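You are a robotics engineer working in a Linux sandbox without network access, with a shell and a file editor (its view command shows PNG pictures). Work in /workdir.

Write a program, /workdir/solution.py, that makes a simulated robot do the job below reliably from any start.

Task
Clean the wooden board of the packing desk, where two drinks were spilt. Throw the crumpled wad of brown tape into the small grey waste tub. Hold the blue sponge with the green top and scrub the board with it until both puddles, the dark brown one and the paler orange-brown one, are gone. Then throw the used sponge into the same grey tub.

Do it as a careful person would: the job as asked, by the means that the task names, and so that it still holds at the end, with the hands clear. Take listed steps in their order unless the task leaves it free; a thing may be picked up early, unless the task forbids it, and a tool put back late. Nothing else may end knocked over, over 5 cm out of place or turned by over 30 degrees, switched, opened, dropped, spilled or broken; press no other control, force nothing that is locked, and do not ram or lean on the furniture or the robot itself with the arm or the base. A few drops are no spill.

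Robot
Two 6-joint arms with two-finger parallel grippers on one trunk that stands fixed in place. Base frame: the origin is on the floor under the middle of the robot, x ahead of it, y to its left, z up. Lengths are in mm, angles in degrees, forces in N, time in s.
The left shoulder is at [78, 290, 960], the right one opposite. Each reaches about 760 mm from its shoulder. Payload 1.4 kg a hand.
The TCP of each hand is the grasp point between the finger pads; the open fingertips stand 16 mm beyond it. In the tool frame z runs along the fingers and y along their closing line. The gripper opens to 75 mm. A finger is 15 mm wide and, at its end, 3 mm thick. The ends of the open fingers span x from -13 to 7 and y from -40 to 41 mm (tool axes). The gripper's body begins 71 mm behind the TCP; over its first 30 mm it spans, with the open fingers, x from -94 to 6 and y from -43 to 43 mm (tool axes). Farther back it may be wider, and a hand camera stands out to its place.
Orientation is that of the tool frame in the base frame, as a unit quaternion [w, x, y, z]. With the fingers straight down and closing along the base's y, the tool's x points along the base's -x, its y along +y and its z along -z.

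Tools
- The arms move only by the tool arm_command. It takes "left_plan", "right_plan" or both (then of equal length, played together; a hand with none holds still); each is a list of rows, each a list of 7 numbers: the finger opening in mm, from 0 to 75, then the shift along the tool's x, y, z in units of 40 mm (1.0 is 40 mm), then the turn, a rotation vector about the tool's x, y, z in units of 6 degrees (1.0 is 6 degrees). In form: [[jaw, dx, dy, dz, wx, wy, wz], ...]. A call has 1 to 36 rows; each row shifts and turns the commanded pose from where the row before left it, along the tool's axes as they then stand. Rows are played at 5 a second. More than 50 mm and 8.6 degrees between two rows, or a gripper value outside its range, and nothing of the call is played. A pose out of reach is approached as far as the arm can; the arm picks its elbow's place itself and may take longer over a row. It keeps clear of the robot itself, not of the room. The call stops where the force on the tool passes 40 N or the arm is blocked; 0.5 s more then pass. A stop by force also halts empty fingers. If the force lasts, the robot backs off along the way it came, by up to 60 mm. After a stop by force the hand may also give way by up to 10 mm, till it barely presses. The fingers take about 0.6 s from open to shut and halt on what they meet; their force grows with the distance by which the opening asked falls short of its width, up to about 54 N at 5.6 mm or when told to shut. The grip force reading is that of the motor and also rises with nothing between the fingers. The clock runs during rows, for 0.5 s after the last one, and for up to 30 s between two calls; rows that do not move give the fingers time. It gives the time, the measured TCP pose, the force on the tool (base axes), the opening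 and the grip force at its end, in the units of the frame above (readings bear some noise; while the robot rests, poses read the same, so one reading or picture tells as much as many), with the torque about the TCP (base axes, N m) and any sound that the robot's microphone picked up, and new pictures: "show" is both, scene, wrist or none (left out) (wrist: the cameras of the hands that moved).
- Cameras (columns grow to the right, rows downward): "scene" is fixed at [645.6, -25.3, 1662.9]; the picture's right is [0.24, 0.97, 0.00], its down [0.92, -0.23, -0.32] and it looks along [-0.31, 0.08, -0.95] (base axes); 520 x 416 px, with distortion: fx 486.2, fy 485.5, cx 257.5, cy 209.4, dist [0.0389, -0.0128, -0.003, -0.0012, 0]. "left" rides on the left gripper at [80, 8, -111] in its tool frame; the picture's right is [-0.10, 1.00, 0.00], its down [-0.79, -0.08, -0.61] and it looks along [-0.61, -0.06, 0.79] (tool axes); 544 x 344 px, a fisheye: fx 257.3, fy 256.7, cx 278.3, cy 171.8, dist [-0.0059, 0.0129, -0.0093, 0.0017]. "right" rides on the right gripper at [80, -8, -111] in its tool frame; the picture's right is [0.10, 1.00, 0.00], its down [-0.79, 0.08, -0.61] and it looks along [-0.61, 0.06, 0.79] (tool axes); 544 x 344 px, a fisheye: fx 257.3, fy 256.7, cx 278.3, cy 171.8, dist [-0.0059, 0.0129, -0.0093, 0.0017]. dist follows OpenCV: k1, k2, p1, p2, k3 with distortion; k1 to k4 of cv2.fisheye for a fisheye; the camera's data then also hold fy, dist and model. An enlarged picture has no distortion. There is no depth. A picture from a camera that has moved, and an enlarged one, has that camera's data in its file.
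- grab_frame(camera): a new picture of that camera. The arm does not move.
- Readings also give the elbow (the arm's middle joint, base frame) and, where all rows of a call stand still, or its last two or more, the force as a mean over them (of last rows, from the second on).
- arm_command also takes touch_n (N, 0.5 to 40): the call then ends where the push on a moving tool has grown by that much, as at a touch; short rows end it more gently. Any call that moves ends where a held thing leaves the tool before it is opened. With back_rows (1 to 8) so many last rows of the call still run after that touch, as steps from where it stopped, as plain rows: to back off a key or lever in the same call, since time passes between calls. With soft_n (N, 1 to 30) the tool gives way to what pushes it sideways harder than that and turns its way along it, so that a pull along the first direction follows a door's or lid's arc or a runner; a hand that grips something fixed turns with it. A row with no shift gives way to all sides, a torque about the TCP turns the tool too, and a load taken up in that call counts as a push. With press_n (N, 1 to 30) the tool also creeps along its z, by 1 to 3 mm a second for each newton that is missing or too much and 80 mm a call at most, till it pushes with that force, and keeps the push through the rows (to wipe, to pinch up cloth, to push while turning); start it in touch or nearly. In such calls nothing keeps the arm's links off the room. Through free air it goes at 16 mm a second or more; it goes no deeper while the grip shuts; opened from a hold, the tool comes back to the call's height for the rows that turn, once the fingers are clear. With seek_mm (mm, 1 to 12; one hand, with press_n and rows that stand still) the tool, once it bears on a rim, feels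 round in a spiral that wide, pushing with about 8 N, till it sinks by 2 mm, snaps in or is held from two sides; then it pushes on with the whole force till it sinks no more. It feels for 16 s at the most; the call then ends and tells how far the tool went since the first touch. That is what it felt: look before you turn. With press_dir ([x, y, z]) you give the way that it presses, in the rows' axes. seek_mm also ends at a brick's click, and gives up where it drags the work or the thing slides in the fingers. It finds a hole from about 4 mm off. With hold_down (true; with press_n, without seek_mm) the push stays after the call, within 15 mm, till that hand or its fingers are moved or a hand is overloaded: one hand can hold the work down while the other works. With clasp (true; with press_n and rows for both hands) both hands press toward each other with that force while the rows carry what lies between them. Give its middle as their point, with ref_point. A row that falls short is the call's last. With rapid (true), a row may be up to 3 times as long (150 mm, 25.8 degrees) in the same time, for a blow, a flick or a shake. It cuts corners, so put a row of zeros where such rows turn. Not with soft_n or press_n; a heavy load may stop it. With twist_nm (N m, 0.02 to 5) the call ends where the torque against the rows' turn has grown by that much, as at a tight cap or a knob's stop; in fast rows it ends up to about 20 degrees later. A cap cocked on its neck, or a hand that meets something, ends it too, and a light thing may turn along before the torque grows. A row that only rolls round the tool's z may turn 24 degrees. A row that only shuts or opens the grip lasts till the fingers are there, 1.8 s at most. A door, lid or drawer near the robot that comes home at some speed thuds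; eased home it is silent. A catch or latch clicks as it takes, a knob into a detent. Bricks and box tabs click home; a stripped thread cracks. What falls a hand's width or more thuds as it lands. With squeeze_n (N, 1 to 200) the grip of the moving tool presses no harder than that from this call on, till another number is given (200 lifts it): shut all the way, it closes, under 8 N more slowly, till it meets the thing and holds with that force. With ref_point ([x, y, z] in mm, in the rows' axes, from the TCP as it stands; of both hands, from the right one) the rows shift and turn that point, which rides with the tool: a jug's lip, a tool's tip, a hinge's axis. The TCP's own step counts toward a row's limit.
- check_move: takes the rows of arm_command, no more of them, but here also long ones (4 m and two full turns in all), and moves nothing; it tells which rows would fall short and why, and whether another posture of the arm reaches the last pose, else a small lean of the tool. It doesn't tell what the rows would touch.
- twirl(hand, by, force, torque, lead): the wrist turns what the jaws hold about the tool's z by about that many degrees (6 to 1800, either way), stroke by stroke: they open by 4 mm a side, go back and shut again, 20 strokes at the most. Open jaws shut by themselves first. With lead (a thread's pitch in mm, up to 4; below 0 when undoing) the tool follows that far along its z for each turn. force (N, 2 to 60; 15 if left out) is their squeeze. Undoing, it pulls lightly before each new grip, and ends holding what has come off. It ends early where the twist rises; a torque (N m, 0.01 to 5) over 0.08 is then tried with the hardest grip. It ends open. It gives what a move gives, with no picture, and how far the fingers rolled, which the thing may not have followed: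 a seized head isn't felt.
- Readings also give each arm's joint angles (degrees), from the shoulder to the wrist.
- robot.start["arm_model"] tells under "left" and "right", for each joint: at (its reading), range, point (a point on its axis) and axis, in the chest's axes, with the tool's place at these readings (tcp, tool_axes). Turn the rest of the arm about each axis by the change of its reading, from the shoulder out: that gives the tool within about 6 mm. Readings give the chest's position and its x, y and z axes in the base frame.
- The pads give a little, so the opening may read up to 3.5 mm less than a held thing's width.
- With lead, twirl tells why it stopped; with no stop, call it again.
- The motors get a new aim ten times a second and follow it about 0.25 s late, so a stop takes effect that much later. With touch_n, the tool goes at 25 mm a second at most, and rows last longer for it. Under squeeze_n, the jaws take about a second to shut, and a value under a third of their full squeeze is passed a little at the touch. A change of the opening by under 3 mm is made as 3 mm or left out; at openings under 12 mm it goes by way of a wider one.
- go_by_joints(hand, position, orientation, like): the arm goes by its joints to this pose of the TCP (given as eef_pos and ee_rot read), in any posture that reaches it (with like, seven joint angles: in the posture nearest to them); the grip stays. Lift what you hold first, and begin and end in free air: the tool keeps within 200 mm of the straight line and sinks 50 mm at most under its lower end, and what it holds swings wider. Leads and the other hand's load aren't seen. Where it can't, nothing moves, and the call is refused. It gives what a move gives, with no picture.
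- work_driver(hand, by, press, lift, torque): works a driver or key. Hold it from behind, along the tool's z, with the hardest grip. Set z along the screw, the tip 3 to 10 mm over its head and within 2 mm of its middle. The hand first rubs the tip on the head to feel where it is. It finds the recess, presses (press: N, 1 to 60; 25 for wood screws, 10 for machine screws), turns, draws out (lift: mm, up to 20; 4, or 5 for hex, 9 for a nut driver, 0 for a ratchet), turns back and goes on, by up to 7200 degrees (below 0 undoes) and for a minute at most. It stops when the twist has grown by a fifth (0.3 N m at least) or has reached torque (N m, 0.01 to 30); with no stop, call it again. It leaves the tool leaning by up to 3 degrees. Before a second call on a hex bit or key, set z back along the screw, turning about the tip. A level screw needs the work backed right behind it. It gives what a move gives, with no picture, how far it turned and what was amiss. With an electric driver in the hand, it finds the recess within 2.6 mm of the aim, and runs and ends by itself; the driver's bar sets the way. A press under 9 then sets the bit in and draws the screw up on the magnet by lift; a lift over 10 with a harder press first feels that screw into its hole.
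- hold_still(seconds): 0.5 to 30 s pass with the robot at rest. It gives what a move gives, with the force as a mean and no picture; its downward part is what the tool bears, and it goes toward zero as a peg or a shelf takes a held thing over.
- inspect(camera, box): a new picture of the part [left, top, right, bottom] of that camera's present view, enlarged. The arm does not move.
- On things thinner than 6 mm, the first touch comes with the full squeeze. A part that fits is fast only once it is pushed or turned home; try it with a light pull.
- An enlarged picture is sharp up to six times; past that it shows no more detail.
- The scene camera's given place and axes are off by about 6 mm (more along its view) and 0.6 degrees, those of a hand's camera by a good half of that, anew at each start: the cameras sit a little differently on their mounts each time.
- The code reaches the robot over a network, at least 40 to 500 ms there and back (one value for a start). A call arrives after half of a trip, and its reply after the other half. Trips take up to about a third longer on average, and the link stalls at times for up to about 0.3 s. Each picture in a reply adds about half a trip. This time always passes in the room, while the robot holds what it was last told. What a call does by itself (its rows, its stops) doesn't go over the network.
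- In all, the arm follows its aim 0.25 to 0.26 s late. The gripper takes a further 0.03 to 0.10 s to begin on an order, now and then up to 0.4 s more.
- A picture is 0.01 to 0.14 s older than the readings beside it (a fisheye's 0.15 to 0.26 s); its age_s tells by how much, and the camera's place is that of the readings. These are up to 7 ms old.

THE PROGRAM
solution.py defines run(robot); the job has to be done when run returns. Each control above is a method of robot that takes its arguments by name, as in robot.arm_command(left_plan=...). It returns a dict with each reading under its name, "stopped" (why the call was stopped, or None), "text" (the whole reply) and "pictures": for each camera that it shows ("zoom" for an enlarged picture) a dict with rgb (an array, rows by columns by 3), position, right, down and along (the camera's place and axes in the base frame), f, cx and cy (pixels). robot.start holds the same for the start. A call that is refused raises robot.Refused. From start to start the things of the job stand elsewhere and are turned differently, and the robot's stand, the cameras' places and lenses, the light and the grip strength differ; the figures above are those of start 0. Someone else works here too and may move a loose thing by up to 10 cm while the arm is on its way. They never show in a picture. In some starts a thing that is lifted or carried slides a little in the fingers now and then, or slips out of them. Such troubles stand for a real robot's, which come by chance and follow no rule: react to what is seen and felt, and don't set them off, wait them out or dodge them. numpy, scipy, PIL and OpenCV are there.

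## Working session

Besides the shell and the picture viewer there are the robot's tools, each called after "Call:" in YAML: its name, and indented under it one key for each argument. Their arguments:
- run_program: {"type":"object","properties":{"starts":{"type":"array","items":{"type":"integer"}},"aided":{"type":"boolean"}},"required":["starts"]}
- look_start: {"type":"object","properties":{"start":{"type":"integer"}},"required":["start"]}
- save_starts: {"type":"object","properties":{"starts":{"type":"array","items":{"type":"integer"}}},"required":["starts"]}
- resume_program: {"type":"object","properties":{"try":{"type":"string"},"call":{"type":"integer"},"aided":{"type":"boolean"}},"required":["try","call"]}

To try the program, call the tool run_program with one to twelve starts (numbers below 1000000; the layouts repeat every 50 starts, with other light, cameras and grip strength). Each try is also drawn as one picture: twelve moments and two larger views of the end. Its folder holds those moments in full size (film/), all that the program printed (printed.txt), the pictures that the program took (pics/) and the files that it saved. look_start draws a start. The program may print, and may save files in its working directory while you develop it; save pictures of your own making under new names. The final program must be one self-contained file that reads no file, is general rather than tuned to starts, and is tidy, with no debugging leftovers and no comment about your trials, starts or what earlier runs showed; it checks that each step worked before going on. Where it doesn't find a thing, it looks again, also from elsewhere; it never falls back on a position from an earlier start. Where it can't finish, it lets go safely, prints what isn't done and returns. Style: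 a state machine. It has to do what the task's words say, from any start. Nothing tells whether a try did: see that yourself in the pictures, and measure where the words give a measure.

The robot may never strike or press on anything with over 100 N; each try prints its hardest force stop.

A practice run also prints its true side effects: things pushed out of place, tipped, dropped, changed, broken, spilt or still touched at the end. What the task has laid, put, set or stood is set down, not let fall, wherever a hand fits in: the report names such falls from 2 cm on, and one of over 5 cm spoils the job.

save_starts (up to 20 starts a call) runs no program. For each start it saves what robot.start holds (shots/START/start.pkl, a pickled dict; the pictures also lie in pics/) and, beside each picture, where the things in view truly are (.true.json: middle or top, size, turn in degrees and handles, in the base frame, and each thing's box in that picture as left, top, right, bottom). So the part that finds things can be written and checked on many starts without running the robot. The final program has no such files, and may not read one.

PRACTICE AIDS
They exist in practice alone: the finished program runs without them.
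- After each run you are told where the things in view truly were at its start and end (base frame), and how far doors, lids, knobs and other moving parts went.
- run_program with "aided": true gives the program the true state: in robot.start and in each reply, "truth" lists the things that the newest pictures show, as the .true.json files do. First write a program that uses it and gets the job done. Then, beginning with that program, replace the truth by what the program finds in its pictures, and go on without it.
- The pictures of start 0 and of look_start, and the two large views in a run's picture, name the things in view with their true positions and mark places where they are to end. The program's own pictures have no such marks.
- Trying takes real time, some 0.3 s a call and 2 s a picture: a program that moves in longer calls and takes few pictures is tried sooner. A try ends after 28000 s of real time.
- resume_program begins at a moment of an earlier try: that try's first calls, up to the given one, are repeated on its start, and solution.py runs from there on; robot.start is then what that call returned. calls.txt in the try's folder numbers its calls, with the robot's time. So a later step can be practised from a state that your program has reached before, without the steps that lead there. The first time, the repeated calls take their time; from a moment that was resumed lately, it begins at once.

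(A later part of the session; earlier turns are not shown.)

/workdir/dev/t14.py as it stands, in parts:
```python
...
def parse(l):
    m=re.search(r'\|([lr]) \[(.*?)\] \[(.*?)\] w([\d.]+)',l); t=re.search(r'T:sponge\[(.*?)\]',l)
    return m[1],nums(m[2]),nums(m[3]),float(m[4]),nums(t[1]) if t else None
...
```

```bash
cd /workdir && md5sum solution.py && wc -l solution.py && python3 -c "import ast;ast.parse(open('solution.py').read());print('parses')" && grep -nE "open\(|truth|pickle|imwrite|\.save\(" solution.py | head
```

```text
4186cf264719ebd653ca0cd8379c1f38  solution.py
1632 solution.py
parses
```

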